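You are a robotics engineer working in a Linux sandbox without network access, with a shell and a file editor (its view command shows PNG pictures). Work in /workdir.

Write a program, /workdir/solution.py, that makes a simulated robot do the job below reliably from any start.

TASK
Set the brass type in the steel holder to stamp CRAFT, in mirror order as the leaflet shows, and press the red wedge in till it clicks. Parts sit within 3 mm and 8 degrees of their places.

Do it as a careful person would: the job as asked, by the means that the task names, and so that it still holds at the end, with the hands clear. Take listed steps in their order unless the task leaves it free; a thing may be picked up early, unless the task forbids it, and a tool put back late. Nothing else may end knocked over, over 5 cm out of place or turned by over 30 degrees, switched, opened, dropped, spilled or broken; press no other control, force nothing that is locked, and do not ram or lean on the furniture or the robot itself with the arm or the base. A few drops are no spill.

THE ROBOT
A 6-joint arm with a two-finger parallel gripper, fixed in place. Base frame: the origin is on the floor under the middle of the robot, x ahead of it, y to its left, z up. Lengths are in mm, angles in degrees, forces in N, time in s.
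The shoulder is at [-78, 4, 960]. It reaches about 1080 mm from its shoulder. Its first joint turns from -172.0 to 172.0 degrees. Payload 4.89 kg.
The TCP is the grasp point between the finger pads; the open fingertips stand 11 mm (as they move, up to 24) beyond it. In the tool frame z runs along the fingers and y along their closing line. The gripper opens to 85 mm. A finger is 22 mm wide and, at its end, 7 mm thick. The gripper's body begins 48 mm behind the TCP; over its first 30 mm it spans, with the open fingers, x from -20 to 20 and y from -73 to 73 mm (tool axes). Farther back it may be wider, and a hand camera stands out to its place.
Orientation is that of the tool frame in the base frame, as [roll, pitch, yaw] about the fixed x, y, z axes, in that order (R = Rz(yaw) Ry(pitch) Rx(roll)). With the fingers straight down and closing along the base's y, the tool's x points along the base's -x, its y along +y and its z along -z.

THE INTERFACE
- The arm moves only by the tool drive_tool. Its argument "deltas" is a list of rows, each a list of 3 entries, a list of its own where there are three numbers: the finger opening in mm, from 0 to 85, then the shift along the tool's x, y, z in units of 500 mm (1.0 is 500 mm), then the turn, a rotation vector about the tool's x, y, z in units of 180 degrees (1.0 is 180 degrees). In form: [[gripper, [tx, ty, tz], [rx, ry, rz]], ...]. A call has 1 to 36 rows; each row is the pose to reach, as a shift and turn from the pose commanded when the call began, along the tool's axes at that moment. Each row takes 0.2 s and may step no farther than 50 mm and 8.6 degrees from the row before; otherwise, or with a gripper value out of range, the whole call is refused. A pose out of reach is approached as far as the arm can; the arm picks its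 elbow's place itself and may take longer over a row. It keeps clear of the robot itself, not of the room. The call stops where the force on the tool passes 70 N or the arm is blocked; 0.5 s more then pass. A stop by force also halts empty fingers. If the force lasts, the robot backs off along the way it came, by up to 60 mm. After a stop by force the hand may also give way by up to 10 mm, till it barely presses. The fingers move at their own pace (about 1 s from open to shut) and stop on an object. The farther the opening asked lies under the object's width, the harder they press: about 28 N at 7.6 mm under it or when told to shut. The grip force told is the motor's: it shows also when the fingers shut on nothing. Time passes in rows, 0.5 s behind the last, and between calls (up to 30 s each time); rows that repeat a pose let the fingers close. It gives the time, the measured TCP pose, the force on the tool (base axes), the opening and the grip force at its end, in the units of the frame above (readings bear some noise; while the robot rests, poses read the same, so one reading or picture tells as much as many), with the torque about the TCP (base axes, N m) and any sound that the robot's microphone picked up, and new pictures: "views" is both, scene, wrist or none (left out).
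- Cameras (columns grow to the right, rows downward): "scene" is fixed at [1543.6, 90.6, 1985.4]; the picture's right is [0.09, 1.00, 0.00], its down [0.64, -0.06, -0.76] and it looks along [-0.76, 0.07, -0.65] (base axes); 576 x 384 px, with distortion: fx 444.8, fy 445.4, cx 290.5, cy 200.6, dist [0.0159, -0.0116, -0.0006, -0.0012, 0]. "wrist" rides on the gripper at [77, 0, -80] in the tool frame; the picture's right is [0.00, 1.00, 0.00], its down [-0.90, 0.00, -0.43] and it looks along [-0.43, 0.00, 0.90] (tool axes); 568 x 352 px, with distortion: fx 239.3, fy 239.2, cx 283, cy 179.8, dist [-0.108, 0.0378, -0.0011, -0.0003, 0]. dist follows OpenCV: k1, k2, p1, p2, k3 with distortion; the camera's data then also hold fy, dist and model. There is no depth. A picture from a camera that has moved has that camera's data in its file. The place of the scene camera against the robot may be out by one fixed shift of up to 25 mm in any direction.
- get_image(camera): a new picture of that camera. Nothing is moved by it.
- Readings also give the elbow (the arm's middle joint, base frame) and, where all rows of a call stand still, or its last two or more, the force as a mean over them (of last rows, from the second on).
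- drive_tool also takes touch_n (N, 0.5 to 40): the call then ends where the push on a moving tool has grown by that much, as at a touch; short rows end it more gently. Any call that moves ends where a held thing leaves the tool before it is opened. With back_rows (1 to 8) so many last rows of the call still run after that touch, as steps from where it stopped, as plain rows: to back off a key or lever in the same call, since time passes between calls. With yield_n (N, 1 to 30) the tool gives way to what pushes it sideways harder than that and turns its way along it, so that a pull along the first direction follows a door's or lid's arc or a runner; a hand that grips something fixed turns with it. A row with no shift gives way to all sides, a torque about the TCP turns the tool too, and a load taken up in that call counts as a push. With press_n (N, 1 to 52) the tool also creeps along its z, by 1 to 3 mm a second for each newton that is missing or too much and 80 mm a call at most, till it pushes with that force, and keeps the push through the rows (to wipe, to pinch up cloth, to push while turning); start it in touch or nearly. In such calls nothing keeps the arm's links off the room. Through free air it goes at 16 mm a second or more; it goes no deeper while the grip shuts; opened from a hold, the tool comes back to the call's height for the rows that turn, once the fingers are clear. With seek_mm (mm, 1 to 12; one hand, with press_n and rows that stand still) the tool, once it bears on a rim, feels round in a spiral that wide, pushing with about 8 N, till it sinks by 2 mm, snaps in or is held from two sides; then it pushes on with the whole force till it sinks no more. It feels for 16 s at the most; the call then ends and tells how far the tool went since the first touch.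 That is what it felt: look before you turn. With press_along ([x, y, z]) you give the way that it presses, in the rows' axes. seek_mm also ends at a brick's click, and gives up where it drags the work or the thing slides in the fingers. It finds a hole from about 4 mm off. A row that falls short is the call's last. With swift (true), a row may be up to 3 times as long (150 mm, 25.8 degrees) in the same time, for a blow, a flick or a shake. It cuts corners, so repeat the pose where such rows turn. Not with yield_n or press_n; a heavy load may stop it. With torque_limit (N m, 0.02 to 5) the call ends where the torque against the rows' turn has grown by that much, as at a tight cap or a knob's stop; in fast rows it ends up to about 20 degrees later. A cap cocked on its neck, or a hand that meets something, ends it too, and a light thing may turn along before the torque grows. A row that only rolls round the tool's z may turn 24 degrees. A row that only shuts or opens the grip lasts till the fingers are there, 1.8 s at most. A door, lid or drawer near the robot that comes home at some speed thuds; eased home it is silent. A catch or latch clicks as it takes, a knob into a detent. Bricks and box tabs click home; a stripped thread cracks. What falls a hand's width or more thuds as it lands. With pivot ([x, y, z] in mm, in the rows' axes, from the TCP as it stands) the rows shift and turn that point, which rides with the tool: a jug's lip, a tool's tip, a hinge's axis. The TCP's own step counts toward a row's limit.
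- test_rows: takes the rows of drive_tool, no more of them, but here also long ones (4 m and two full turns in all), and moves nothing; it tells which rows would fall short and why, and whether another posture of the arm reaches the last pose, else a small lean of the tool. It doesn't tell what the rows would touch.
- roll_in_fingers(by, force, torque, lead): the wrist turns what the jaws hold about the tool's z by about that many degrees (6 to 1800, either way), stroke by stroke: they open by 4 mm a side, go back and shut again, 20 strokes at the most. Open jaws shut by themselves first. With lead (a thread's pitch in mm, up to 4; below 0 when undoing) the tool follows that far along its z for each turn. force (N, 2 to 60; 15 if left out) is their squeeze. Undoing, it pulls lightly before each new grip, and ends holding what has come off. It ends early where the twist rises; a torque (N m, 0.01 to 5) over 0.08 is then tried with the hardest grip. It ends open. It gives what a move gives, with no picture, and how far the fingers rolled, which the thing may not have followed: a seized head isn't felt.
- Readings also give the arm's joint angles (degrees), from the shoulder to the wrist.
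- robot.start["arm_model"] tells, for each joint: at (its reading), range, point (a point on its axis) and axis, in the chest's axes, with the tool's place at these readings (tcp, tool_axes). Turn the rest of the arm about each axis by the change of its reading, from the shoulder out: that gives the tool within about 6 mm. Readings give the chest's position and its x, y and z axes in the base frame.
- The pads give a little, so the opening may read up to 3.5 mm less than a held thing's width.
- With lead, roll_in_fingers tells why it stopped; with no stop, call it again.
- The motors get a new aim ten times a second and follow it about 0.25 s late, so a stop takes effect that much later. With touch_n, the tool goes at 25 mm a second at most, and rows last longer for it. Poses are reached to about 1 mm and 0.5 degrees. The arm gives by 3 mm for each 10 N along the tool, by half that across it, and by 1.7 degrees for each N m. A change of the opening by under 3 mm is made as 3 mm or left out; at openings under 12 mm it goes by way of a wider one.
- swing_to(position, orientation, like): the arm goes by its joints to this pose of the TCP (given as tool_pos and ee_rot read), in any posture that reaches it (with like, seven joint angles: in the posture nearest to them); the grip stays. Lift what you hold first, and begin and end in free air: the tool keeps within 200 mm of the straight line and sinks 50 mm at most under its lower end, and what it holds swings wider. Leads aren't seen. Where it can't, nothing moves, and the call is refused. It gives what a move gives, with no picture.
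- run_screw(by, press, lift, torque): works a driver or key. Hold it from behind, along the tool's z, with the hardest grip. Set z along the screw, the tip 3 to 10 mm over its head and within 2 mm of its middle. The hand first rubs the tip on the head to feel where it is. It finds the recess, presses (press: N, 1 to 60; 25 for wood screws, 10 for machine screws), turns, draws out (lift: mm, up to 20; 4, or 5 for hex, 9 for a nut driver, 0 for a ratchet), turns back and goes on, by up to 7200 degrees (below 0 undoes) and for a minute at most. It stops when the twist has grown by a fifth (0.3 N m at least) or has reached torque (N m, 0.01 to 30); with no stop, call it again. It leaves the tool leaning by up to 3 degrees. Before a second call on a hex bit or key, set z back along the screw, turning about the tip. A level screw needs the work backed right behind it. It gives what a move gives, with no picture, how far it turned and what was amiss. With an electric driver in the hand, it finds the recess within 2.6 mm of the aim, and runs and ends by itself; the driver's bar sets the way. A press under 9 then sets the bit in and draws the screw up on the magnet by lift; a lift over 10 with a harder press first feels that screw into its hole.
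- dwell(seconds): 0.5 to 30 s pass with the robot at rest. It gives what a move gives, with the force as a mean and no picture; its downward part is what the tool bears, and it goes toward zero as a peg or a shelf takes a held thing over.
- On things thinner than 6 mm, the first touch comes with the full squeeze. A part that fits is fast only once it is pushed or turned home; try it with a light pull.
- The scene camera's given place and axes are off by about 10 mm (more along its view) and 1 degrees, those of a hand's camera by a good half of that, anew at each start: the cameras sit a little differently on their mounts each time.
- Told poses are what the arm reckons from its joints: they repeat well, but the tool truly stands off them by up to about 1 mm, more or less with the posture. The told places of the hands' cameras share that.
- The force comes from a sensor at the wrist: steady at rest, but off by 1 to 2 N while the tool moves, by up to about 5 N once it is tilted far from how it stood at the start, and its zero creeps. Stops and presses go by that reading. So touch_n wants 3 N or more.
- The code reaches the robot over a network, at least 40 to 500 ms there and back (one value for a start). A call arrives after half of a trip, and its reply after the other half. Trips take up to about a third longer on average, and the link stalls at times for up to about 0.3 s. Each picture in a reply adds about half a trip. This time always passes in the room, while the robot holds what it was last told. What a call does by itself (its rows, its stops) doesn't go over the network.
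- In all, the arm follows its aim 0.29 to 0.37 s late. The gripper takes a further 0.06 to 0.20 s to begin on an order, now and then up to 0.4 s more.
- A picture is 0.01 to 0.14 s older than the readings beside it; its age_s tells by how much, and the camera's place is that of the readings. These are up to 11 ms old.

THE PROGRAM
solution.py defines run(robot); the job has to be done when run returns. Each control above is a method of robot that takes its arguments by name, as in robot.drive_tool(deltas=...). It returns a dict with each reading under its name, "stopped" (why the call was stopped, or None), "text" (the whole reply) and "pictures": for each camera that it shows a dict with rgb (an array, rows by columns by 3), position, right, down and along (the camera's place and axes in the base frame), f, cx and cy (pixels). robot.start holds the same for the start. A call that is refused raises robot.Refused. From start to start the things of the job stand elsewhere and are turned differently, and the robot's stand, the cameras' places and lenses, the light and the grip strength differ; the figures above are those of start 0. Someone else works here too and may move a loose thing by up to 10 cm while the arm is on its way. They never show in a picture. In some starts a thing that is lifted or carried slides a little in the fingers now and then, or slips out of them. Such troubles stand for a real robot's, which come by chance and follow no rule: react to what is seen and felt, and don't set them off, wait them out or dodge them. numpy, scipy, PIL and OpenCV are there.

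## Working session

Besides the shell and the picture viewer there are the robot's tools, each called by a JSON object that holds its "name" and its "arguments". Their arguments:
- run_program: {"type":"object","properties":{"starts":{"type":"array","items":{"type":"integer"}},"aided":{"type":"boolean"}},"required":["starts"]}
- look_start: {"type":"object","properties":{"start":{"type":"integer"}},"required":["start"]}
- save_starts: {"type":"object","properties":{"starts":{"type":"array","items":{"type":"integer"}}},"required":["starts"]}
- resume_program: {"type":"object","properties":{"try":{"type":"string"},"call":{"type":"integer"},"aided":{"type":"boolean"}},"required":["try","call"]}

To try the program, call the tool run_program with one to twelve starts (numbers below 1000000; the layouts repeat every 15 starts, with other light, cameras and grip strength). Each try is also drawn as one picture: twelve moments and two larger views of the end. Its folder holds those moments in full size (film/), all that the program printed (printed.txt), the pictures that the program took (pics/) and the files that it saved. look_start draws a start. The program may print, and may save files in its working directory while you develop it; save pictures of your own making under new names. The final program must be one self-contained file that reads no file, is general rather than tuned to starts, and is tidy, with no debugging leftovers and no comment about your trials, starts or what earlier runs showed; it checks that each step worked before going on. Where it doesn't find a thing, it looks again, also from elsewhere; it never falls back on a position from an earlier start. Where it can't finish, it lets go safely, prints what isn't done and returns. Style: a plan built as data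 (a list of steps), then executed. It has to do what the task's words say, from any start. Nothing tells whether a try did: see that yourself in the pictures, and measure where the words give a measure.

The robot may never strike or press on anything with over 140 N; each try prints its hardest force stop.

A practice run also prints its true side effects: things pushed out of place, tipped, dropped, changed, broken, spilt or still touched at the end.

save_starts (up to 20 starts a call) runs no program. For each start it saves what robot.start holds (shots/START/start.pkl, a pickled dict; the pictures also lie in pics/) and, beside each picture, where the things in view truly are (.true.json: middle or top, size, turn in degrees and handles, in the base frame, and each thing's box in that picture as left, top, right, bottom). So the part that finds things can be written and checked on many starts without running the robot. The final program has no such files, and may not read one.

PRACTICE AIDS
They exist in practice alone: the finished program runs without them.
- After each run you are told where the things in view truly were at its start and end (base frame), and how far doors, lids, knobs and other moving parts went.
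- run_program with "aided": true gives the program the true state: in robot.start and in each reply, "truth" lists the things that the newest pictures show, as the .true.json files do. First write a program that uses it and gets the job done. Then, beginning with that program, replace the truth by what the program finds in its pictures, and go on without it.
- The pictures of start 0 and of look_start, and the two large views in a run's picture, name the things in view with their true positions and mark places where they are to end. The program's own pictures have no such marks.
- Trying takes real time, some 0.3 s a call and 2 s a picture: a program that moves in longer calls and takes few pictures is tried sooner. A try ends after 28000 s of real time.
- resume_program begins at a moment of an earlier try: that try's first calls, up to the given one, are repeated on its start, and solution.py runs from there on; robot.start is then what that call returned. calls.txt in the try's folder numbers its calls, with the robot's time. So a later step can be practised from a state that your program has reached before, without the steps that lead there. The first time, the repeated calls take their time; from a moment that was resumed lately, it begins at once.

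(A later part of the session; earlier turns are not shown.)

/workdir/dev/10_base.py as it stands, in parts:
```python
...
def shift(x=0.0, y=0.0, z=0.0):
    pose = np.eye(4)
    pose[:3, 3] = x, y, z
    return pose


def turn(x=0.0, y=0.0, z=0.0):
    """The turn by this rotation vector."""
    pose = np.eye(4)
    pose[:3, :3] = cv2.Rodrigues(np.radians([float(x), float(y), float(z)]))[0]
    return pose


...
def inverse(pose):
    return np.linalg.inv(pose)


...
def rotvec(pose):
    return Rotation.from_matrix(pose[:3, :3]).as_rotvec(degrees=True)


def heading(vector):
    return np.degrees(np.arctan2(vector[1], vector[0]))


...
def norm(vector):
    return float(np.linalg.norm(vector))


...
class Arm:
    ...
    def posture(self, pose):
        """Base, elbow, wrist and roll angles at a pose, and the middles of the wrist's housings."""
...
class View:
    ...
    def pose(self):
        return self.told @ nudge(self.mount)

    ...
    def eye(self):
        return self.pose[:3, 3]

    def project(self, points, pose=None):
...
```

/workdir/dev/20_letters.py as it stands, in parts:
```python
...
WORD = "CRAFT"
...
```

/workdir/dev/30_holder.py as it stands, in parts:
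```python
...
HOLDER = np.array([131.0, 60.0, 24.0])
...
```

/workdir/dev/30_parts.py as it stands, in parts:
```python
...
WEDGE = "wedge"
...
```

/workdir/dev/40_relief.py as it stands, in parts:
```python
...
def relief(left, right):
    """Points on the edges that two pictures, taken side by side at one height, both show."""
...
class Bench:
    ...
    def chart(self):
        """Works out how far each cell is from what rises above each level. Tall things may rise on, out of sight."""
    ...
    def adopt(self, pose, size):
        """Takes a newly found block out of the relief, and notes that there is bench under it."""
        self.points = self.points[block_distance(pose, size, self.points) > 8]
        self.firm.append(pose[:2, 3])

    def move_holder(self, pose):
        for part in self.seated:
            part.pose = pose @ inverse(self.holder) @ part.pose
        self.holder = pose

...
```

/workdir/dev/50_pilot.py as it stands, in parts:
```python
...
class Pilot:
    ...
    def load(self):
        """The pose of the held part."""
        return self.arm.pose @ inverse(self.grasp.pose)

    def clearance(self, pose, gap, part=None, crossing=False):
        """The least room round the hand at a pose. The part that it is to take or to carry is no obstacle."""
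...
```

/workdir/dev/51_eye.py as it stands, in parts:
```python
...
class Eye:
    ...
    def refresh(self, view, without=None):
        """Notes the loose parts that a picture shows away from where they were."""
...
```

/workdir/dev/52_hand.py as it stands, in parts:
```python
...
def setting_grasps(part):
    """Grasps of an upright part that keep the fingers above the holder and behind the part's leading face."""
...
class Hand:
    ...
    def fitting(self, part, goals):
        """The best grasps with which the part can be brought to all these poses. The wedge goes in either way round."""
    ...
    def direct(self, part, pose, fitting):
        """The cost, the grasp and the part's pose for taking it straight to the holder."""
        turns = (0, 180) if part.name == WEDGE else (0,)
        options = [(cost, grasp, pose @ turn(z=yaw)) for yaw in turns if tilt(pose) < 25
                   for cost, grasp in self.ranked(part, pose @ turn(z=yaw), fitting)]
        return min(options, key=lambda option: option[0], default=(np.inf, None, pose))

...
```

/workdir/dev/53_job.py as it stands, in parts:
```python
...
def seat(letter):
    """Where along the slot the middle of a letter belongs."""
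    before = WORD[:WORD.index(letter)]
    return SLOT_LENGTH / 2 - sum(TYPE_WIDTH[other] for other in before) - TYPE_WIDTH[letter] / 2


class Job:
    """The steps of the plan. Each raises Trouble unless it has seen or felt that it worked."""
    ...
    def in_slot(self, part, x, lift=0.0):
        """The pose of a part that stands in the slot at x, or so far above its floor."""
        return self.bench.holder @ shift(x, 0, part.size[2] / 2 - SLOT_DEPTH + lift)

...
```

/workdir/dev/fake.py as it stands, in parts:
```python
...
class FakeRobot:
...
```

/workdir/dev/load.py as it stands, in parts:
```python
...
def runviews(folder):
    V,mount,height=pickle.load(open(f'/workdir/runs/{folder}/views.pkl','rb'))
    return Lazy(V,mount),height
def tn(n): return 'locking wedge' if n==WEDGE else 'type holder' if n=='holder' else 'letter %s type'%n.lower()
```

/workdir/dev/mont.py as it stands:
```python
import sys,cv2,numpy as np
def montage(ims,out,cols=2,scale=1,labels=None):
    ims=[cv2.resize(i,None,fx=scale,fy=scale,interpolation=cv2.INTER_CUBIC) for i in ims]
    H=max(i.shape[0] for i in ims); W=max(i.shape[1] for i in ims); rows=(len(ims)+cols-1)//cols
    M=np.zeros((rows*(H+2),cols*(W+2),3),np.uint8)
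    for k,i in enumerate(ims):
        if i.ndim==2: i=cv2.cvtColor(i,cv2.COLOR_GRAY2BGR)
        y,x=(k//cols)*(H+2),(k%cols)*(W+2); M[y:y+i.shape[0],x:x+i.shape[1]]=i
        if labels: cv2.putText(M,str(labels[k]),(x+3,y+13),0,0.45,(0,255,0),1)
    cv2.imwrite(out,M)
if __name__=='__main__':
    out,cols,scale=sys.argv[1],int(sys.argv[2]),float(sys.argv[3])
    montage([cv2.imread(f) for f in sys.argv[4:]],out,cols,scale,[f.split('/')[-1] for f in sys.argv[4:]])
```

```bash
cd /workdir; cat dev/appendix.py dev/inject.py dev/faults.json; cat dev/load.py dev/t_v.py dev/t_z.py dev/t_hold.py
```

```text
# ---- development logging (not part of the final program)
import pickle as _pk, time as _time, traceback as _tb
_F=open('dev.log','w'); _T={}; _V=[]; _J=[]
np.set_printoptions(suppress=True,precision=1,linewidth=170)
def _log(*a):
    print('%6.1f'%(_J[0].arm.reply['t'] if _J else 0),*a,file=_F,flush=True)
def _tn(n): return 'locking wedge' if n==WEDGE else 'type holder' if n=='holder' else 'letter %s type'%n.lower()
def _fmt(x):
    if isinstance(x,np.ndarray) and x.shape==(4,4): return '[%s yaw %.1f tilt %.1f]'%(x[:3,3],heading(x[:3,0]),tilt(x))
    if isinstance(x,Part): return x.name
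    if isinstance(x,Grasp): return 'G(%s w%.0f c%.1f dn%d)'%(_fmt(x.pose),x.width,x.cost,x.lean)
    if isinstance(x,View): return 'v%s'%getattr(x,'n','?')
    if isinstance(x,(float,np.floating)): return '%.2f'%x
    if isinstance(x,(list,tuple)): return '('+', '.join(map(_fmt,x[:4]))+('..' if len(x)>4 else '')+')'
    return str(x)[:60]
_D=[0]
def _trace(owner,name,args=True,result=True,after=None):
    f=getattr(owner,name) if owner else globals()[name]
    def g(*a,**k):
        b=a[1:] if owner else a
        head='  '*_D[0]+name+(' '+' '.join(map(_fmt,b)) if args else ''); _D[0]+=1
        if owner is Job: _log(head,'...')
        try: r=f(*a,**k)
        except BaseException as e:
            _log(head,'RAISED',repr(e)[:150]); raise
        finally: _D[0]-=1
        if owner is not Job or after: _log(head,'->',_fmt(r) if result else '',after(a,r) if after else '')
        return r
    setattr(owner,name,g) if owner else globals().__setitem__(name,g)
    return g
def _truth(n):
    t=_T.get(_tn(n)); return 'TRUE %s yaw %s tilt %s'%(t['centre'],t['yaw'],t['tilt']) if t else ''
_init=Job.__init__
def _i(self,robot):
    _init(self,robot); _J[:]=[self]; gi=robot.get_image
    class _R:
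        def __getattr__(s,n): return getattr(robot,n)
        def get_image(s,**k):
            o=gi(**k)
            for t in o.get('truth') or []: _T[t['name']]=t
            return o
    self.eye.robot=_R()
Job.__init__=_i
_snap=Eye.snap
def _s(self):
    p0=self.arm.pose; v=_snap(self); v.n=len(_V); b=self.bench
    d=(inverse(p0)@v.tool)
    if norm(d[:3,3])>0.7: _log('DRIFT v%d'%v.n,d[:3,3],rotvec(d))
    _V.append(None if len(_V)>260 else dict(rgb=np.uint8(v.rgb),told=v.told,focal=v.focal,centre=v.centre,dist=v.dist,tool=v.tool,gap=v.gap,truth=dict(_T),t=self.arm.reply['t']))
    return v
Eye.snap=_s
_trace(Eye,'look')
_trace(Eye,'chart',False,True,lambda a,r:'h %.1f'%a[0].bench.height)
_trace(Eye,'calibrate',False,True,lambda a,r:str(a[0].mount))
_trace(None,'fit_mount',False)
_trace(None,'fit_holder',False,True,lambda a,r:_truth('holder'))
_trace(None,'guess_pose',False)
_trace(Eye,'examine',True,True,lambda a,r:_fmt(a[1].pose)+_truth(a[1].name))
_trace(Eye,'leads'); _trace(Eye,'locate'); _trace(Eye,'locate_holder',False)
_trace(Eye,'read_glyph',False)
_last={}
def _keep(name):
    f=globals()[name]
    def g(*a,**k):
        r=f(*a,**k); _last['q']=r[1]; return r
    globals()[name]=g
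_keep('fit_letter'); _keep('fit_outline')
_refit=Eye.refit
def _r(self,part,view,pose,*a):
    r=_refit(self,part,view,pose,*a); e=None if r is None else inverse(pose)@r
    _log('  '*_D[0]+'refit',part.name,_fmt(view),'hand' if a else '','q %.3f'%_last['q'],None if r is None else (e[:3,3],rotvec(e)),_fmt(r),_truth(part.name)); return r
Eye.refit=_r
_trace(Hand,'pick',True,True,lambda a,r:'gap %.1f'%a[0].arm.gap); _trace(Hand,'transfer',False); _trace(Hand,'set_aside',False); _trace(Hand,'fetch',False)
_trace(Pilot,'feel',True,True,lambda a,r:'%s F %s'%(a[0].arm.pose[:3,3],a[0].arm.reply['ft_force'])+(' slot %s'%_J[0].slot_place(a[0].held,a[0].load) if a[0].held else ''))
_call=Arm._call
def _c(self,rows,options):
    r=_call(self,rows,options)
    if r and not ('force' in r and 'touch_n' in options): _log('STOP',r,_fmt(rows[-1]),'bend %.1f'%self.posture(rows[-1])[1])
    if self.reply.get('heard'): _log('HEARD',self.reply['heard'])
    return r
Arm._call=_c
for _n in ('lower','recover','gauge'): _trace(Job,_n)
PLAN=[replace(s,action=_trace(Job,s.action.__name__) if s.arguments in ((),('C',)) else getattr(Job,s.action.__name__)) for s in PLAN]
_run=run
def run(robot):
    t0=_time.process_time()
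    try: _run(robot)
    except Exception: _tb.print_exc(file=_F); print(_tb.format_exc()[-600:])
    finally:
        _log('cpu %.0f'%(_time.process_time()-t0))
        _pk.dump((_V,_J[0].eye.mount,_J[0].bench and _J[0].bench.height),open('views.pkl','wb'))


# ---- practice-only fault injection
import json as _js
_LAY={268:1,419:11,835:12,792:2,348:3,367:4,385:6,876:8,875:9,410:10,270:14,551:0,862:5,896:7}
_FAULTS=[]
_run2=run
def run(robot):
    t=[t for t in robot.start.get('truth',[]) if t['name']=='type holder']
    lay=_LAY.get(int(t[0]['centre'][0]),13) if t else -1
    _FAULTS[:]=_js.load(open('/workdir/dev/faults.json')).get(str(lay),[])
    _run2(robot)
def _take(*key):
    for f in _FAULTS:
        if f[:len(key)]==list(key): _FAULTS.remove(f); _log('INJECT',f); return f
_lower=Job.lower
def _l(self,x):
    p=self.pilot; part=p.held; tag=part.name if self.bench.seated or part.name!=WEDGE else 'probe'
    f=_take('drop',tag)
    if f:   # dx, dy, height above the slot's floor, tilt
        p.travel(p.raised(self.in_slot(part,x)@p.grasp.pose,45))
        goal=self.bench.holder@shift(x+f[2],f[3],f[4])@turn(y=f[5],z=f[6] if len(f)>6 else 0)@p.grasp.pose
        p.go(p.arm.within_reach(goal,12)); self.arm.grip(45); self.arm.grip(45)
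        part.pose,part.sure,p.held=part.resting(p.load,self.bench.height),False,None
        raise Trouble('injected drop')
    f=_take('board',tag)
    if f:
        c=np.array(_T['type board']['centre'])+[f[2],f[3],f[4]]
        pose=shift(*c)@hanging(self.arm.outward(c)[0]+150,f[5])
        p.travel(shift(z=40)@pose); p.go(pose); self.arm.grip(45); self.arm.grip(45)
        part.pose,part.sure,p.held=part.resting(p.load,self.bench.height),False,None
        raise Trouble('injected drop')
    _lower(self,x)
Job.lower=_l
_fetch=Hand.fetch
def _f(self,part,goals):
    p=self.pilot; b=self.bench
    f=_take('holder',part.name) if b.seated else None
    if f:   # push the holder sideways near one end with the shut fingers
        at=b.holder@shift(f[2],f[3]*45,8)@hanging(0)
        if not p.arm.reaches(at): at=at@turn(z=180)
        p.travel(shift(z=60)@at,0); p.go(at); p.arm.slide(-f[3]*f[4]*b.holder[:3,1],3); p.rise(60)
    f=_take('slide',part.name) if b.seated else None
    if f:   # drag the last letter back
        last=b.seated[-1]; g=setting_grasps(last)[0]; at=last.pose@g.pose
        p.travel(shift(z=50)@at,34); p.go(at); self.arm.grip(0); self.arm.slide(-f[2]*b.holder[:3,0],2); self.arm.grip(34); p.rise(50)
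    _fetch(self,part,goals)
Hand.fetch=_f
{"1":[["drop","R",-10,0,45,0],["drop","wedge",10,0,60,0]],
 "3":[["drop","A",-15,8,50,25],["slide","wedge",9]],
 "4":[["board","C",10,10,75,20],["holder","F",-40,1,45]],
 "9":[["drop","probe",-20,6,50,0,30],["drop","T",25,0,60,0]],
 "6":[["board","probe",-10,20,80,0],["drop","F",-10,0,45,0,80]],
 "11":[["drop","C",-30,0,45,35],["holder","wedge",0,-1,25]]}
import pickle,sys,time,glob
sys.path.insert(0,'/workdir/dev')
from mont import montage
for f in sorted(glob.glob('/workdir/dev/[1-5][0-9]_*.py')): exec(compile(open(f).read(),f,'exec'))
mounts=pickle.load(open('/workdir/data/learn.pkl','rb'))[1]
np.set_printoptions(suppress=True,precision=2,linewidth=170)
def data(s):
    start,L=pickle.load(open(f'/workdir/data/{s}.pkl','rb')); T={t['name']:t for t in start['truth']}; out=[]
    for name,o,rep in L:
        for t in o['truth']: T[t['name']]=t
        out.append((name,View(o['pictures']['wrist'],mounts[s].copy(),tool_pose(rep),rep['finger_gap']),dict(T)))
    return start,out
def bgr(v): return np.uint8(v.rgb[...,::-1]).copy()
def crop(v,p,half=40,size=160):
    u=v.project(p); h=half*v.focal[0]/norm(p-v.eye)
    M=np.array([[2*h/size,0,u[0]-h],[0,2*h/size,u[1]-h]]); return cv2.warpAffine(bgr(v),M,(size,size),flags=cv2.INTER_CUBIC|cv2.WARP_INVERSE_MAP)
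class Lazy:
    def __init__(s,V,mount): s.V,s.mount=V,mount
    def __len__(s): return len(s.V)
    def __getitem__(s,k):
        d=s.V[k]; v=View.__new__(View); v.__dict__.update(d); v.rgb=np.float32(d['rgb']); v.mount=s.mount.copy(); v.n=k; return v
def runviews(folder):
    V,mount,height=pickle.load(open(f'/workdir/runs/{folder}/views.pkl','rb'))
    return Lazy(V,mount),height
def tn(n): return 'locking wedge' if n==WEDGE else 'type holder' if n=='holder' else 'letter %s type'%n.lower()
exec(open('/workdir/dev/load.py').read())
V,h=runviews(sys.argv[1]); ks=[int(a) for a in sys.argv[2:]]
if len(ks)==2 and ks[1]<0: ks=list(range(ks[0],ks[0]-ks[1]))
ims=[]
for k in ks:
    im=bgr(V[k]); 
    if len(ks)>6: im=cv2.resize(im,None,fx=.65,fy=.65,interpolation=cv2.INTER_AREA)
    cv2.putText(im,str(k),(4,18),0,.6,(0,0,255),2); ims.append(im)
n=4 if len(ks)>6 else min(len(ks),2 if len(ks)<5 else 3)
while len(ims)%n: ims.append(ims[0]*0)
cv2.imwrite('/tmp/a.png',np.vstack([np.hstack(ims[i:i+n]) for i in range(0,len(ims),n)]))
exec(open('/workdir/dev/load.py').read())
V,h=runviews(sys.argv[1]); ks=[int(a) for a in sys.argv[2:]]
ims=[cv2.resize(np.uint8(255*(bgr(V[k])[20:300,200:380]/255.)**.7),None,fx=2,fy=2,interpolation=cv2.INTER_CUBIC) for k in ks]
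montage(ims,'/tmp/a.png',4,1,ks)
for k in ks: print(k,[(n[7],t['centre'],t['tilt']) for n,t in V[k].truth.items() if n in ('letter t type','letter f type')],V[k].truth['locking wedge']['centre'])
exec(open('/workdir/dev/load.py').read())
def overlay(v,pose,scale=3,half=90):
    pts,nrm,seams=holder_edges()
    c=v.project(pose[:3,3]); 
    img=cv2.resize(bgr(v),None,fx=scale,fy=scale,interpolation=cv2.INTER_CUBIC)
    for p,s in zip(v.project(place(pose,pts)),seams):
        cv2.circle(img,(int((p[0]+.5)*scale),int((p[1]+.5)*scale)),1,(0,255,0) if s else (255,0,255),-1)
    return img
if __name__=='__main__':
    V,h=runviews(sys.argv[1]); ims=[]
    for k in map(int,sys.argv[2:]):
        v=V[k]; t=v.truth['type holder']; pose=shift(*t['centre'])@shift(z=12)@turn(z=t['yaw'])
        im=overlay(v,pose,2); ims.append(im[:, 200:-200])
    cv2.imwrite('/tmp/a.png',np.vstack([np.hstack(ims[i:i+2]) for i in range(0,len(ims),2)]))
```

```bash
cd /workdir; cut -c1-200 runs/018_start20/dev.log | grep -v " look \|guess_pose" | awk '/set_letter R/{c++} c>=1' | head -30; grep -c DRIFT runs/018_*/dev.log
```

```text
 376.2 set_letter R ...
 376.2     transfer -> (20.98, G([[-24.3   0.   23.7] yaw 0.0 tilt 125.0] w22 c6.6 dn55)) 
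 383.2 DRIFT v54 [ 1.1 -0.   0.4] [0.1 0.  0. ]
 383.2       refit R v54  q 0.533 None None TRUE [781.0, -358.0, 752.0] yaw -22.0 tilt 0
 383.2     pick R G([[-24.3   0.   23.7] yaw 0.0 tilt 125.0] w22 c6.6 dn55) -> False gap 34.0
 385.8 DRIFT v55 [ 1.9 -0.1 -0. ] [ 0.2  0.1 -0. ]
 390.2 DRIFT v56 [0.6 1.  0.2] [ 0.1  0.2 -0. ]
 394.6 DRIFT v57 [ 0.5 -0.7 -0.2] [ 0. -0. -0.]
 394.6         read_glyph -> [[ 782.  -357.6  752.9] yaw -22.2 tilt 0.1] 
 394.6       examine R [ 781.9 -357.3  752.5] -> True [[ 782.  -357.6  752.5] yaw -22.2 tilt 0.0]TRUE [781.0, -358.0, 752.0] yaw -22.0 tilt 0
 394.6     locate R -> None 
 394.6     transfer -> (25.84, G([[-24.3   0.   23.7] yaw 0.0 tilt 125.0] w22 c6.6 dn55)) 
 404.4 DRIFT v58 [1.5 0.1 0.5] [0.2 0.  0. ]
 404.4       refit R v58  q 0.735 None None TRUE [781.0, -358.0, 752.0] yaw -22.0 tilt 0
 404.4     pick R G([[-24.3   0.   23.7] yaw 0.0 tilt 125.0] w22 c6.6 dn55) -> False gap 34.0
 406.9 DRIFT v59 [ 1.9 -0.5 -0.1] [ 0.3  0.  -0.1]
 411.2 DRIFT v60 [0.8 1.  0.1] [0.  0.2 0. ]
 415.3 DRIFT v61 [ 0.4 -0.6 -0.4] [ 0.1 -0.1 -0. ]
 415.3         read_glyph -> [[ 782.  -357.4  753. ] yaw -22.1 tilt 0.6] 
 415.3       examine R [ 782.  -357.6  752.5] -> True [[ 782.  -357.4  752.5] yaw -22.1 tilt 0.0]TRUE [781.0, -358.0, 752.0] yaw -22.0 tilt 0
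 415.3     locate R -> None 
 415.3     transfer -> (30.99, G([[-24.3   0.   23.7] yaw 0.0 tilt 125.0] w22 c6.6 dn55)) 
 425.1 DRIFT v62 [ 1.4 -0.   0.5] [0.1 0.1 0. ]
 425.1       refit R v62  q 0.559 None None TRUE [781.0, -358.0, 752.0] yaw -22.0 tilt 0
 425.1     pick R G([[-24.3   0.   23.7] yaw 0.0 tilt 125.0] w22 c6.6 dn55) -> False gap 34.4
 427.7 DRIFT v63 [ 2.   0.  -0.2] [0.2 0.1 0. ]
 432.1 DRIFT v64 [ 0.7  1.1 -0.2] [0.1 0.2 0. ]
 436.4 DRIFT v65 [ 0.7 -0.8 -0.5] [ 0.  -0.1 -0. ]
 436.4         read_glyph -> [[ 782.  -357.7  752.7] yaw -22.1 tilt 0.5] 
 436.4       examine R [ 782.  -357.4  752.5] -> True [[ 782.  -357.7  752.5] yaw -22.1 tilt 0.0]TRUE [781.0, -358.0, 752.0] yaw -22.0 tilt 0
runs/018_start20/dev.log:518
runs/018_start31/dev.log:355
runs/018_start33/dev.log:417
runs/018_start34/dev.log:339
runs/018_start36/dev.log:81
runs/018_start39/dev.log:109
runs/018_start41/dev.log:154
```

```bash
cd /workdir; python dev/t_v.py 018_start20 54 58 55 56; cut -c1-200 runs/018_start20/dev.log | grep -v " look \|guess_pose\|DRIFT" | head -70
```

```text
   0.0 survey  ...
  22.0   chart -> (A, F, T) h 754.0
  53.4   chart -> (A, F, T) h 754.0
 101.4     fit_mount -> (764.14, 0.18) 
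 101.4     fit_mount -> (763.98, 0.17) 
 101.4   calibrate -> ((v16, v17, v18, v19..), 740.98) [-1.6  2.3  0.8 -0.1 -0.6  0. ]
 101.4   chart -> (C, R, A, F..) h 741.0
 139.5     fit_holder -> ([[ 862.8 -250.4  765. ] yaw 85.9 tilt 0.0], 0.87) TRUE [862.0, -250.0, 752.0] yaw 86.0 tilt 0
 139.5   locate_holder -> None 
 139.5   leads wedge (v0, v1, v2, v3..) [ 779.9 -181.9  741. ] -> ([ 746.5 -230.2  751. ]) 
 139.5 find_catch  ...
 172.5       examine wedge [ 746.5 -230.2  751. ] -> True [[ 747.1 -232.6  749. ] yaw 91.3 tilt 90.0]TRUE [746.0, -233.0, 748.0] yaw -89.0 tilt 90
 172.5     locate wedge -> None 
 172.5     transfer -> (13.65, G([[-20.5   0.   11.8] yaw -0.0 tilt 120.0] w21 c3.2 dn60)) 
 179.4       refit wedge v32  q 0.020 (array([-0. , -0. ,  0.5]), array([ 0.1, -0. , -0. ])) [[ 747.2 -232.1  749. ] yaw 91.2 tilt 90.0] TRUE [746.0, -233.0, 748.0] yaw -89.0 tilt 90
 182.8       refit wedge v33  q 0.012 (array([-0. ,  0.1, -0.4]), array([ 0.2, -0. , -0. ])) [[ 747.1 -232.6  749. ] yaw 91.0 tilt 90.0] TRUE [746.0, -233.0, 748.0] yaw -89.0 tilt 90
 183.9       refit wedge v34  q 0.012 (array([-0., -0.,  0.]), array([-0.3, -0. ,  0. ])) [[ 747.1 -232.5  749. ] yaw 91.4 tilt 90.0] TRUE [746.0, -233.0, 748.0] yaw -89.0 tilt 90
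 187.8     pick wedge G([[-20.5   0.   11.8] yaw -0.0 tilt 120.0] w21 c3.2 dn60) -> True gap 21.6
 205.8       feel [ -0.  -0. -18.] -> True [ 765.1 -205.9  767.6] F [0.8, 0.1, 1.7] slot [ 16.5  98.8 -14.2]
 209.9     set_aside -> None 
 243.7       examine wedge [ 765.5 -226.8  755.8] -> True [[ 765.9 -227.3  756. ] yaw 90.3 tilt 0.0]TRUE [765.0, -227.0, 755.0] yaw 90.0 tilt 0
 243.7     locate wedge -> None 
 249.4       refit wedge v43  q 0.019 (array([ 0.6, -0. ,  0. ]), array([0. , 0. , 0.1])) [[ 765.9 -226.7  756. ] yaw 90.4 tilt 0.0] TRUE [765.0, -227.0, 755.0] yaw 90.0 tilt 0
 252.8       refit wedge v44  q 0.015 (array([-0.1,  0.2,  0. ]), array([ 0. ,  0. , -0.2])) [[ 765.7 -226.8  756. ] yaw 90.2 tilt 0.0] TRUE [765.0, -227.0, 755.0] yaw 90.0 tilt 0
 253.9       refit wedge v45  q 0.015 (array([-0.1, -0.1,  0. ]), array([0. , 0. , 0.2])) [[ 765.8 -226.9  756. ] yaw 90.3 tilt 0.0] TRUE [765.0, -227.0, 755.0] yaw 90.0 tilt 0
 257.7     pick wedge G([[-4.5  0.  24.6] yaw 0.0 tilt 180.0] w21 c0.3 dn0) -> True gap 21.2
 257.7   fetch -> None 
 257.7   lower 36.30 ...
 259.4     fit_holder -> ([[ 862.7 -250.4  765. ] yaw 85.8 tilt 0.0], 0.69) TRUE [862.0, -250.0, 752.0] yaw 86.0 tilt 0
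 259.4     refit wedge v46 hand q 0.002 (array([-3. , -0.3, -2.9]), array([0. , 1.4, 0. ])) [[ 866.6 -217.3  809.2] yaw 85.8 tilt 1.4] TRUE [866.0, -215.0, 811.0] yaw 86.0 tilt 0
 259.4     refit wedge v46 hand q 0.015 (array([-0.8, -0.2,  0. ]), array([-0., -0.,  0.])) [[ 866.7 -215.1  812.1] yaw 85.8 tilt 0.3] TRUE [866.0, -215.0, 811.0] yaw 86.0 tilt 0
 263.7     feel [ -0.8   0.1 -14.4] 4.00 2.50 -> False [ 865.3 -218.2  806.9] F [0.2, 0.0, 0.0] slot [36.  -0.2 12.4]
 267.5     feel [ -0.  -0. -11.] 4.00 1.20 -> False [ 864.1 -217.3  797.2] F [-0.3, -0.2, -0.3] slot [36.8  1.   2.7]
 271.3     feel [-0. -0. -9.] 3.00 0.60 -> True [ 864.1 -217.5  794.4] F [-0.2, -0.1, 0.2] slot [36.6  1.  -0.1]
 277.6   feel [ 1.2 16.   0. ] 3.00 0.60 -> True [ 864.9 -210.9  796.9] F [-0.2, -1.2, -0.2] slot [43.2  0.7  2.4]
 283.0   feel [-0. -0. -5.] 3.00 0.50 -> True [ 864.7 -210.8  794.5] F [-0.2, -0.1, 0.5] slot [43.4  0.9 -0. ]
 285.5   lower -36.30 ...
 288.1     fit_holder -> ([[ 862.6 -250.4  765. ] yaw 85.8 tilt 0.0], 0.86) TRUE [862.0, -250.0, 752.0] yaw 86.0 tilt 0
 288.1     refit wedge v47 hand q 0.005 (array([-2.7,  0. , -4.1]), array([ 0. , -0.8, -0. ])) [[ 860.7 -288.6  807.9] yaw 85.8 tilt 0.9] TRUE [860.0, -286.0, 811.0] yaw 86.0 tilt 0
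 288.1     refit wedge v47 hand q 0.012 (array([ 0.5, -0. , -0. ]), array([-0.,  0.,  0.])) [[ 861.  -285.5  812. ] yaw 85.8 tilt 0.1] TRUE [860.0, -286.0, 811.0] yaw 86.0 tilt 0
 292.3     feel [ -0.2   0.7 -14.6] 4.00 2.50 -> False [ 859.7 -290.3  808.2] F [-0.4, -0.1, 0.4] slot [-35.8  -0.   13.7]
 296.7     feel [ -0.  -0. -11.] 4.00 1.20 -> True [ 859.8 -291.4  803.8] F [-0.9, -0.4, 0.4] slot [-36.9  -0.2   9.3]
 300.1     fit_holder -> ([[ 862.8 -250.4  765. ] yaw 85.8 tilt 0.0], 0.84) TRUE [862.0, -250.0, 752.0] yaw 86.0 tilt 0
 300.1     refit wedge v48 hand q 0.005 (array([-2.9,  0. , -4. ]), array([ 0. , -1.3, -0. ])) [[ 860.7 -289.3  807.7] yaw 85.8 tilt 1.5] TRUE [860.0, -287.0, 811.0] yaw 86.0 tilt 0
 300.1     refit wedge v48 hand q 0.010 (array([-0.2, -0. ,  0. ]), array([ 0., -0.,  0.])) [[ 861.  -286.6  811.7] yaw 85.8 tilt 0.1] TRUE [860.0, -287.0, 811.0] yaw 86.0 tilt 0
 304.4     feel [ -0.4  -0.2 -14.1] 4.00 2.50 -> False [ 858.6 -291.1  807.4] F [-0.6, 0.2, -0.2] slot [-36.9   1.1  12.9]
 308.1     feel [ -0.  -0. -11.] 4.00 1.20 -> False [ 858.4 -290.   796.2] F [-0.3, 0.0, -0.1] slot [-35.8   1.4   1.7]
 311.7     feel [-0. -0. -9.] 3.00 0.60 -> True [ 858.4 -290.2  794.7] F [-0.6, 0.5, 0.3] slot [-36.    1.4   0.2]
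 318.1   feel [ -1.2 -16.   -0. ] 3.00 0.60 -> True [ 858.6 -297.4  797. ] F [0.1, 1.7, -0.1] slot [-43.2   0.7   2.5]
 322.9   feel [-0. -0. -5.] 3.00 0.50 -> True [ 858.5 -297.5  796. ] F [-0.4, 0.1, 0.7] slot [-43.3   0.8   1.5]
 325.3 put_by  ...
 335.2     feel [ -0.  -0. -18.] -> True [ 763.1 -230.2  780.6] F [-0.2, -0.4, 0.4] slot [ 16.5  99.  -13.9]
 339.3   set_aside -> None 
 339.3 set_letter C ...
 342.4       refit C v50  q 0.941 (array([-0.3,  0.4,  0. ]), array([ 0. ,  0. , -0.5])) [[ 933.4 -361.1  752.5] yaw 118.4 tilt 0.0] TRUE [932.0, -361.0, 752.0] yaw 118.0 tilt 0
 345.8       refit C v51  q 0.926 (array([0. , 0.2, 0. ]), array([ 0. ,  0. , -0.9])) [[ 933.2 -361.1  752.5] yaw 117.5 tilt 0.0] TRUE [932.0, -361.0, 752.0] yaw 118.0 tilt 0
 348.7     pick C G([[-0.5  0.  25.6] yaw -0.0 tilt 166.0] w22 c1.9 dn-14) -> True gap 22.0
 348.7   fetch -> None 
 348.7   lower 36.70 ...
 350.8     fit_holder -> ([[ 862.6 -250.4  765. ] yaw 85.7 tilt 0.0], 0.79) TRUE [862.0, -250.0, 752.0] yaw 86.0 tilt 0
 350.8     refit C v52 hand q 0.958 (array([ 0.4, -0.3,  0.5]), array([ 0. , -1.9,  0. ])) [[ 866.5 -213.   808.3] yaw 85.8 tilt 2.0] TRUE [865.0, -213.0, 807.0] yaw 86.0 tilt 0
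 350.8     refit C v52 hand q 0.958 (array([-0.7, -0.3,  0. ]), array([ 0., -0., -0.])) [[ 866.4 -214.   807.9] yaw 85.8 tilt 0.1] TRUE [865.0, -213.0, 807.0] yaw 86.0 tilt 0
 355.0     feel [  0.1  -0.  -13.9] 4.00 2.50 -> False [ 865.7 -214.3  805.6] F [-0.4, -0.1, -0.4] slot [36.4 -0.3 13.4]
 360.2     feel [ -0.  -0. -11.] 4.00 1.20 -> False [ 864.8 -214.   795. ] F [-3.6, -0.6, 0.6] slot [36.7  0.7  2.7]
 363.7     feel [-0. -0. -9.] 3.00 0.60 -> True [ 864.9 -214.   792.1] F [-0.8, -0.6, 0.2] slot [36.6  0.5 -0.1]
 369.4   feel [ 1.1 14.   0. ] 3.00 0.60 -> True [ 865.4 -208.3  792.5] F [-0.8, -1.3, -0.1] slot [42.3  0.5  0.3]
 372.1   feel [-0. -0. -4.] 3.00 0.60 -> True [ 865.6 -208.5  792.2] F [-0.8, -0.7, 0.3] slot [42.2  0.2 -0. ]
 376.2   check_row v53 ...
 376.2     fit_holder -> ([[ 862.6 -250.4  765. ] yaw 85.6 tilt 0.0], 0.63) TRUE [862.0, -250.0, 752.0] yaw 86.0 tilt 0
 376.2     refit C v53  q 0.948 (array([ 0.8, -0.3,  0. ]), array([ 0. ,  0. , -0.7])) [[ 866.3 -207.   766.5] yaw 84.9 tilt 0.0] TRUE [865.0, -207.0, 766.0] yaw 86.0 tilt 0
```

View /tmp/a.png

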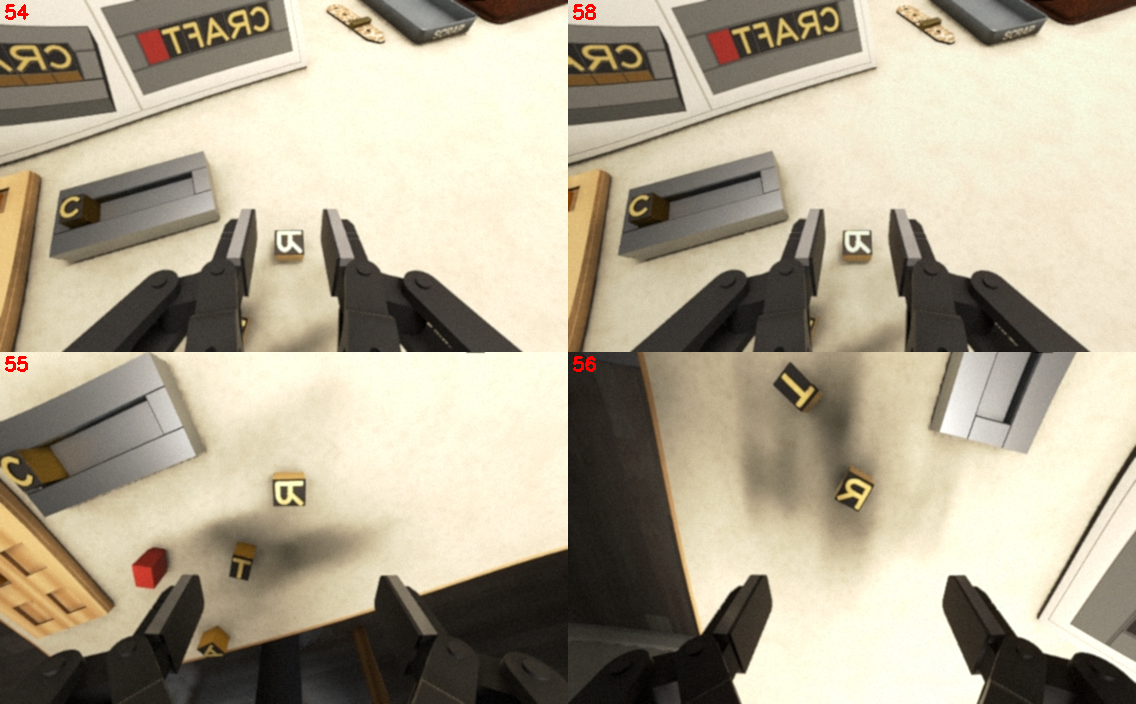

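```bash
cd /workdir; cat dev/fake.py; cat dev/t_far.py | head -30; cut -c1-200 runs/018_start20/dev.log | grep "pick R" | head -20
```

```text
exec(open('/workdir/dev/load.py').read())
import re
class FakeRobot:
    Refused=RuntimeError
    def __init__(s,start): s.start=start
def fakejob(f):
    s=int(f.split('start')[1])%15; start=pickle.load(open(f'/workdir/data/{s}.pkl','rb'))[0]
    V,h=runviews(f); t0=float(re.search(r'([\d.]+)\s+chart',open(f'/workdir/runs/{f}/dev.log').read())[1])
    vs=[V[k] for k in range(8) if V.V[k]['t']<=t0+.1]
    pairs=[(a,b) for a,b in zip(vs,vs[1:]) if norm(rotvec(inverse(a.told)@b.told))<3]
    job=Job(FakeRobot(start)); T=V.V[14]['truth']
    job.eye.chart(pairs,[],np.mean([T[tn(l)]['centre'] for l in WORD],0),h); b=job.bench
    t=T['type holder']; b.move_holder(shift(*t['centre'][:2],h+24)@turn(z=t['yaw'])); b.adopt(b.holder@shift(z=-12),HOLDER)
    t=T['locking wedge']; w=b.parts[WEDGE]; w.pose=shift(*t['centre'])@turn(z=t['yaw'])@turn(y=90); b.adopt(w.pose,w.size); b.chart()
    return job
exec(open('/workdir/dev/fake.py').read())
rng=np.random.default_rng(1)
for f in sys.argv[1:]:
    job=fakejob(f); b=job.bench; hand=job.hand; res=[]; t0=time.time()
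    print(f,'foot',job.arm.foot,'hand',job.arm.hand)
    for name in [*WORD,WEDGE]:
        part=b.parts[name]; home=part.pose
        fitting=hand.fitting(part,[job.in_slot(part,-END if name==WEDGE else seat(name)-5,8)])
        for k in range(7):
            az=job.arm.outward(home[:3,3])[0]
            d=100*bearing(az) if k==0 else rng.uniform(40,100)*bearing(rng.uniform(0,360))
            part.pose=shift(*(home[:3,3]+d))@turn(z=rng.uniform(0,360))@shift(*-home[:3,3])@home
            room=b.room(place(part.pose,part.box),part).min()
            if room<3: continue
            c=hand.direct(part,part.pose,fitting)[0]
            if c==np.inf:
                c,g=hand.transfer(part,fitting)
                if c==np.inf or c>50: print('  ',name,'r %.0f room %.0f cost %.0f'%(job.arm.outward(part.pose[:3,3])[1],room,c))
            res.append(c<np.inf)
        part.pose=home
    print('  ok',sum(res),'of',len(res),'%.0fs'%(time.time()-t0))
 383.2     pick R G([[-24.3   0.   23.7] yaw 0.0 tilt 125.0] w22 c6.6 dn55) -> False gap 34.0
 404.4     pick R G([[-24.3   0.   23.7] yaw 0.0 tilt 125.0] w22 c6.6 dn55) -> False gap 34.0
 425.1     pick R G([[-24.3   0.   23.7] yaw 0.0 tilt 125.0] w22 c6.6 dn55) -> False gap 34.4
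 446.3     pick R G([[-24.3   0.   23.7] yaw 0.0 tilt 125.0] w22 c6.6 dn55) -> False gap 34.0
 467.1     pick R G([[-24.3   0.   23.7] yaw 0.0 tilt 125.0] w22 c6.6 dn55) -> False gap 34.4
 488.2     pick R G([[-24.3   0.   23.7] yaw 0.0 tilt 125.0] w22 c6.6 dn55) -> False gap 34.4
 509.2     pick R G([[-24.3   0.   23.7] yaw 0.0 tilt 125.0] w22 c6.6 dn55) -> False gap 34.4
 529.9     pick R G([[-24.3   0.   23.7] yaw 0.0 tilt 125.0] w22 c6.6 dn55) -> False gap 34.4
 573.1     pick R G([[-24.3   0.   23.7] yaw 0.0 tilt 125.0] w22 c6.6 dn55) -> False gap 33.5
 594.2     pick R G([[-24.3   0.   23.7] yaw 0.0 tilt 125.0] w22 c6.6 dn55) -> False gap 34.0
 615.3     pick R G([[-24.3   0.   23.7] yaw 0.0 tilt 125.0] w22 c6.6 dn55) -> False gap 34.4
 636.4     pick R G([[-24.3   0.   23.7] yaw 0.0 tilt 125.0] w22 c6.6 dn55) -> False gap 33.5
 657.5     pick R G([[-24.3   0.   23.7] yaw 0.0 tilt 125.0] w22 c6.6 dn55) -> False gap 34.0
 678.6     pick R G([[-24.3   0.   23.7] yaw 0.0 tilt 125.0] w22 c6.6 dn55) -> False gap 33.5
 699.5     pick R G([[-24.3   0.   23.7] yaw 0.0 tilt 125.0] w22 c6.6 dn55) -> False gap 33.5
 720.2     pick R G([[-24.3   0.   23.7] yaw 0.0 tilt 125.0] w22 c6.6 dn55) -> False gap 34.0
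 763.5     pick R G([[-24.3   0.   23.7] yaw 0.0 tilt 125.0] w22 c6.6 dn55) -> False gap 34.4
 784.5     pick R G([[-24.3   0.   23.7] yaw 0.0 tilt 125.0] w22 c6.6 dn55) -> False gap 34.0
 805.7     pick R G([[-24.3   0.   23.7] yaw 0.0 tilt 125.0] w22 c6.6 dn55) -> False gap 34.4
 826.6     pick R G([[-24.3   0.   23.7] yaw 0.0 tilt 125.0] w22 c6.6 dn55) -> False gap 34.0
```

```bash
cd /workdir; cat > dev/t_rel2.py <<'E'
exec(open('/workdir/dev/load.py').read())
f=sys.argv[1]; n=int(sys.argv[2]); c=np.array(list(map(float,sys.argv[3:6])))
V,h=runviews(f); vs=[V[k] for k in range(n)]
pairs=[(a,b) for a,b in zip(vs,vs[1:]) if norm(rotvec(inverse(a.told)@b.told))<3 and norm(a.eye-b.eye)<100]
print(len(pairs),h)
for a,b in pairs:
    P=relief(a,b); d=np.linalg.norm((P-c)[:,:2],axis=1); m=(d<90)&(P[:,2]>h+32)&(P[:,2]<h+320)
    print(a.n,b.n,len(P),m.sum(), (P[m].min(0),P[m].max(0), np.median(a.project(P[m]),0)) if m.sum() else '')
E
python dev/t_rel2.py 018_start20 16 781 -358 752; python dev/t_v.py 018_start20 0 -16
```

```text
12 740.9831736432386
0 1 13703 0 
1 2 14926 0 
2 3 11334 0 
4 5 10526 0 
5 6 11603 0 
6 7 10661 0 
8 9 16075 0 
9 10 16028 0 
10 11 13230 0 
12 13 9786 0 
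13 14 11861 0 
14 15 11026 0 
```

View /tmp/a.png

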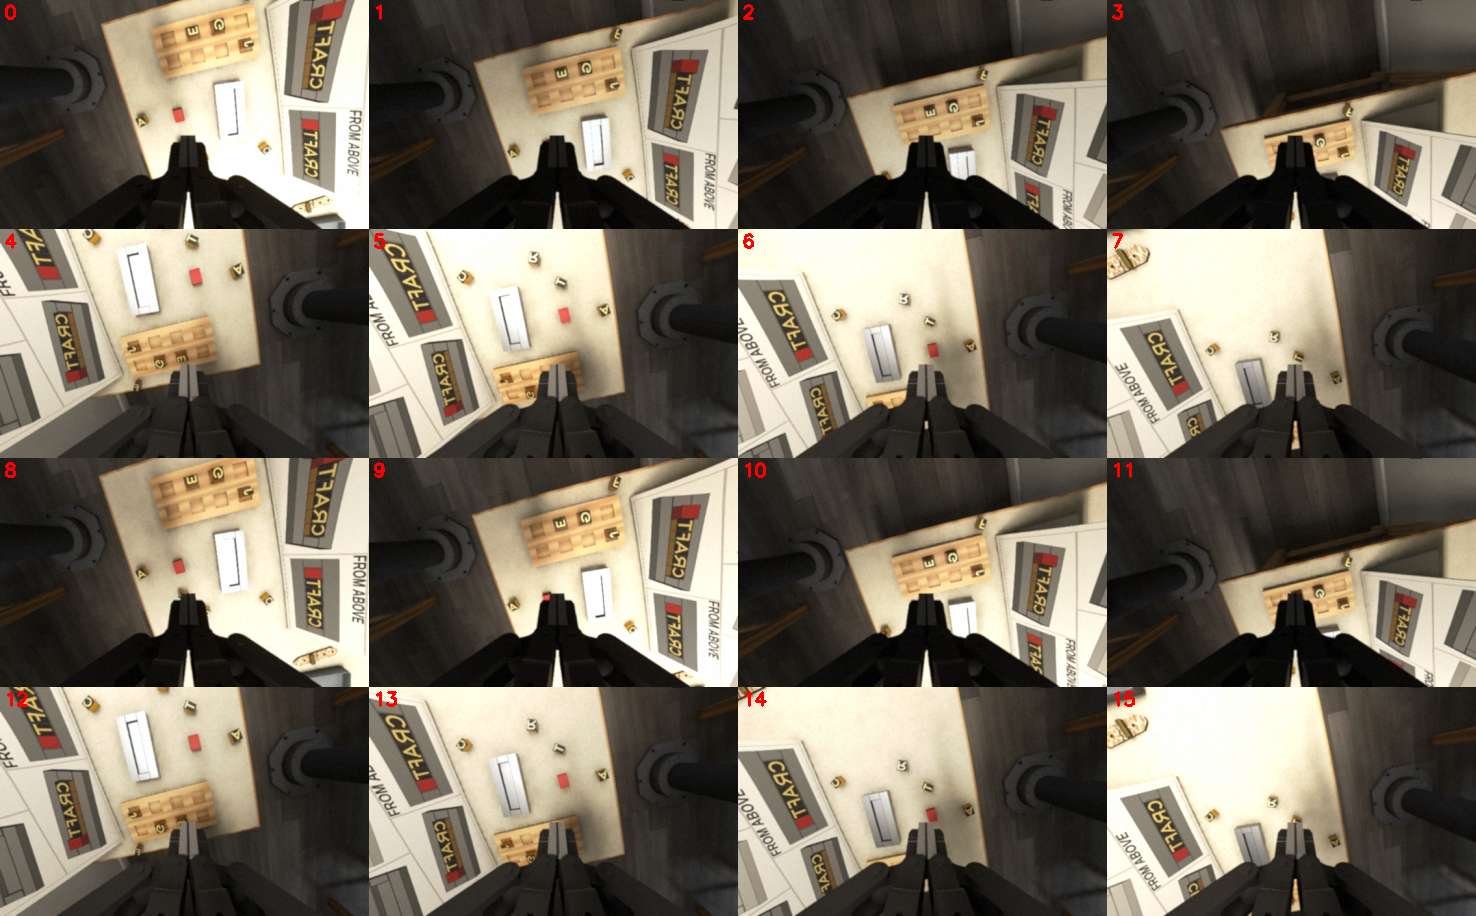

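```bash
cd /workdir; cat > dev/t_chart.py <<'E'
exec(open('/workdir/dev/fake.py').read())
def rebuild(f):
    s=int(f.split('start')[1])%15; start=pickle.load(open(f'/workdir/data/{s}.pkl','rb'))[0]
    V,h=runviews(f); log=open(f'/workdir/runs/{f}/dev.log').read()
    k0=int(re.search(r'calibrate -> \(\(v(\d+)',log)[1]); t1=float(re.search(r'([\d.]+)\s+calibrate',log)[1])
    vs=[V[k] for k in range(k0)]; close=[V[k] for k in range(k0,k0+7) if V.V[k]['t']<=t1+.1]
    pairs=[(a,b) for a,b in zip(vs,vs[1:]) if norm(rotvec(inverse(a.told)@b.told))<3 and norm(a.eye-b.eye)<100]
    job=Job(FakeRobot(start)); T=V.V[k0+8]['truth']
    job.eye.chart(pairs,close,np.mean([T[tn(l)]['centre'] for l in WORD],0),h)
    return job,T,V
if __name__=='__main__':
    job,T,V=rebuild(sys.argv[1]); b=job.bench
    for n,p in b.parts.items(): print(n,None if p.pose is None else (p.pose[:3,3],heading(p.pose[:3,0]).round(),p.sure),T.get(tn(n),{}).get('centre'))
    c=b.parts['R'].pose[:3,3]; P=b.points; m=(np.linalg.norm((P-c)[:,:2],axis=1)<60)&(P[:,2]>b.height+7); print(m.sum(),(P[m]-c)[::max(1,m.sum()//20)])
E
python dev/t_chart.py 018_start20
```

```text
C (array([ 933.62, -360.54,  752.48]), np.float64(119.0), np.True_) [932.0, -361.0, 752.0]
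R (array([ 781.89, -357.35,  752.48]), np.float64(-23.0), np.True_) [781.0, -358.0, 752.0]
A (array([ 662.92, -224.63,  752.48]), np.float64(11.0), np.True_) [662.0, -225.0, 752.0]
F (array([941.92, -20.85, 752.48]), np.float64(148.0), np.True_) [941.0, -21.0, 752.0]
T (array([ 740.63, -299.43,  752.48]), np.float64(-127.0), np.True_) [740.0, -300.0, 752.0]
E (array([816.13, -71.99, 762.2 ]), np.float64(-89.0), np.False_) [815.0, -72.0, 762.0]
G (array([866.04, -71.81, 762.21]), np.float64(90.0), np.False_) [865.0, -72.0, 762.0]
J (array([ 915.84, -117.97,  762.07]), np.float64(-89.0), np.False_) [915.0, -118.0, 762.0]
wedge None [746.0, -233.0, 748.0]
0 []
```

```bash
cd /workdir; cat > /tmp/x.py <<'E'
__name__='x'; exec(open('/workdir/dev/t_chart.py').read())
job,T,V=rebuild('018_start20'); b=job.bench
t=T['type holder']; b.move_holder(shift(*t['centre'][:2],b.height+24)@turn(z=t['yaw'])); b.adopt(b.holder@shift(z=-12),HOLDER)
w=b.parts[WEDGE]; w.pose=shift(763,-227,756); b.adopt(shift(746,-233,748),w.size); b.chart()
R=b.parts['R']
fit=job.hand.fitting(R,[job.in_slot(R,seat('R')-6,8)])
print(job.hand.direct(R,R.pose,fit)[0], [g.lean for g in fit])
for g in setting_grasps(R)[:4]: print(job.arm.posture(R.pose@g.pose)[:4], job.pilot.clearance(R.pose@g.pose,34,R))
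for k in (32,33,34,43,44,45,50,51,54):
    old={n:p.pose for n,p in b.parts.items()}; job.eye.refresh(V[k])
    print(k,[(n,p.pose[:3,3]) for n,p in b.parts.items() if p.pose is not old[n]])
E
python /tmp/x.py; grep -n "set_letter R" -B3 -A3 runs/018_start20/dev.log | cut -c1-200 | head -20; grep -c . runs/017_start20/dev.log; grep "pick R" runs/017_start20/dev.log | cut -c1-150
```

```text
0.42558034155587504 [0, 0, 7, -7, 7, -7, -14, 14]
(np.float64(-35.97504092358635), np.float64(63.84222770382258), np.float64(90.00000000000001), np.float64(166.75694845290403)) 33.02277041799111
(np.float64(-36.53347483245525), np.float64(72.10778020580554), np.float64(88.3340059553922), np.float64(166.29749710377538)) 34.6620530356447
(np.float64(-35.47926082655893), np.float64(54.44082367960175), np.float64(91.54090311007806), np.float64(167.34467354019677)) 32.276587746374496
(np.float64(-37.128508803938786), np.float64(79.18993915386795), np.float64(86.55161781749055), np.float64(166.01409233451517)) 32.42437498696003
32 []
33 []
34 []
43 []
44 []
45 []
50 [('F', array([ 785.12, -358.97,  752.48]))]
51 []
54 [('C', array([ 876.8 , -196.05,  752.48]))]
142- 376.2   check_row v53 ...
143- 376.2     fit_holder -> ([[ 862.6 -250.4  765. ] yaw 85.6 tilt 0.0], 0.63) TRUE [862.0, -250.0, 752.0] yaw 86.0 tilt 0
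144- 376.2     refit C v53  q 0.948 (array([ 0.8, -0.3,  0. ]), array([ 0. ,  0. , -0.7])) [[ 866.3 -207.   766.5] yaw 84.9 tilt 0.0] TRUE [865.0, -207.0, 766.0] yaw 86.0 tilt 0
145: 376.2 set_letter R ...
146- 376.2     transfer -> (20.98, G([[-24.3   0.   23.7] yaw 0.0 tilt 125.0] w22 c6.6 dn55)) 
147- 383.2 DRIFT v54 [ 1.1 -0.   0.4] [0.1 0.  0. ]
148- 383.2       refit R v54  q 0.533 None None TRUE [781.0, -358.0, 752.0] yaw -22.0 tilt 0
--
239- 529.9       refit R v82  q 0.270 None None TRUE [781.0, -358.0, 752.0] yaw -22.0 tilt 0
240- 529.9     pick R G([[-24.3   0.   23.7] yaw 0.0 tilt 125.0] w22 c6.6 dn55) -> False gap 34.4
241- 529.9   fetch RAISED Trouble("R can't be taken the right way round")
242: 529.9 set_letter R RAISED Trouble("R can't be taken the right way round")
243- 529.9 recover  ...
244- 531.4   put_by  ...
245- 537.3 DRIFT v83 [ 0.7  0.9 -0. ] [0.1 0.2 0. ]
--
252- 550.2   look [ 862.7 -250.   765. ] 85.73 0 150 8 105 -> v85 
253- 550.2   fit_holder -> ([[ 862.6 -250.   765. ] yaw 85.7 tilt 0.0], 0.83) TRUE [862.0, -250.0, 752.0] yaw 86.0 tilt 0
254- 550.2   refit C v85  q 0.940 (array([-0. , -0.4,  0. ]), array([ 0. ,  0. , -0.8])) [[ 866.1 -207.5  766.5] yaw 84.9 tilt 0.0] TRUE [865.0, -207.0, 766.0] yaw 86.0 tilt 0
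255: 550.2 set_letter R ...
653
 954.6     pick R G([[-3.  -0.  23.6] yaw 180.0 tilt 180.0] w22 c0.8 dn0) -> True gap 22.0
```

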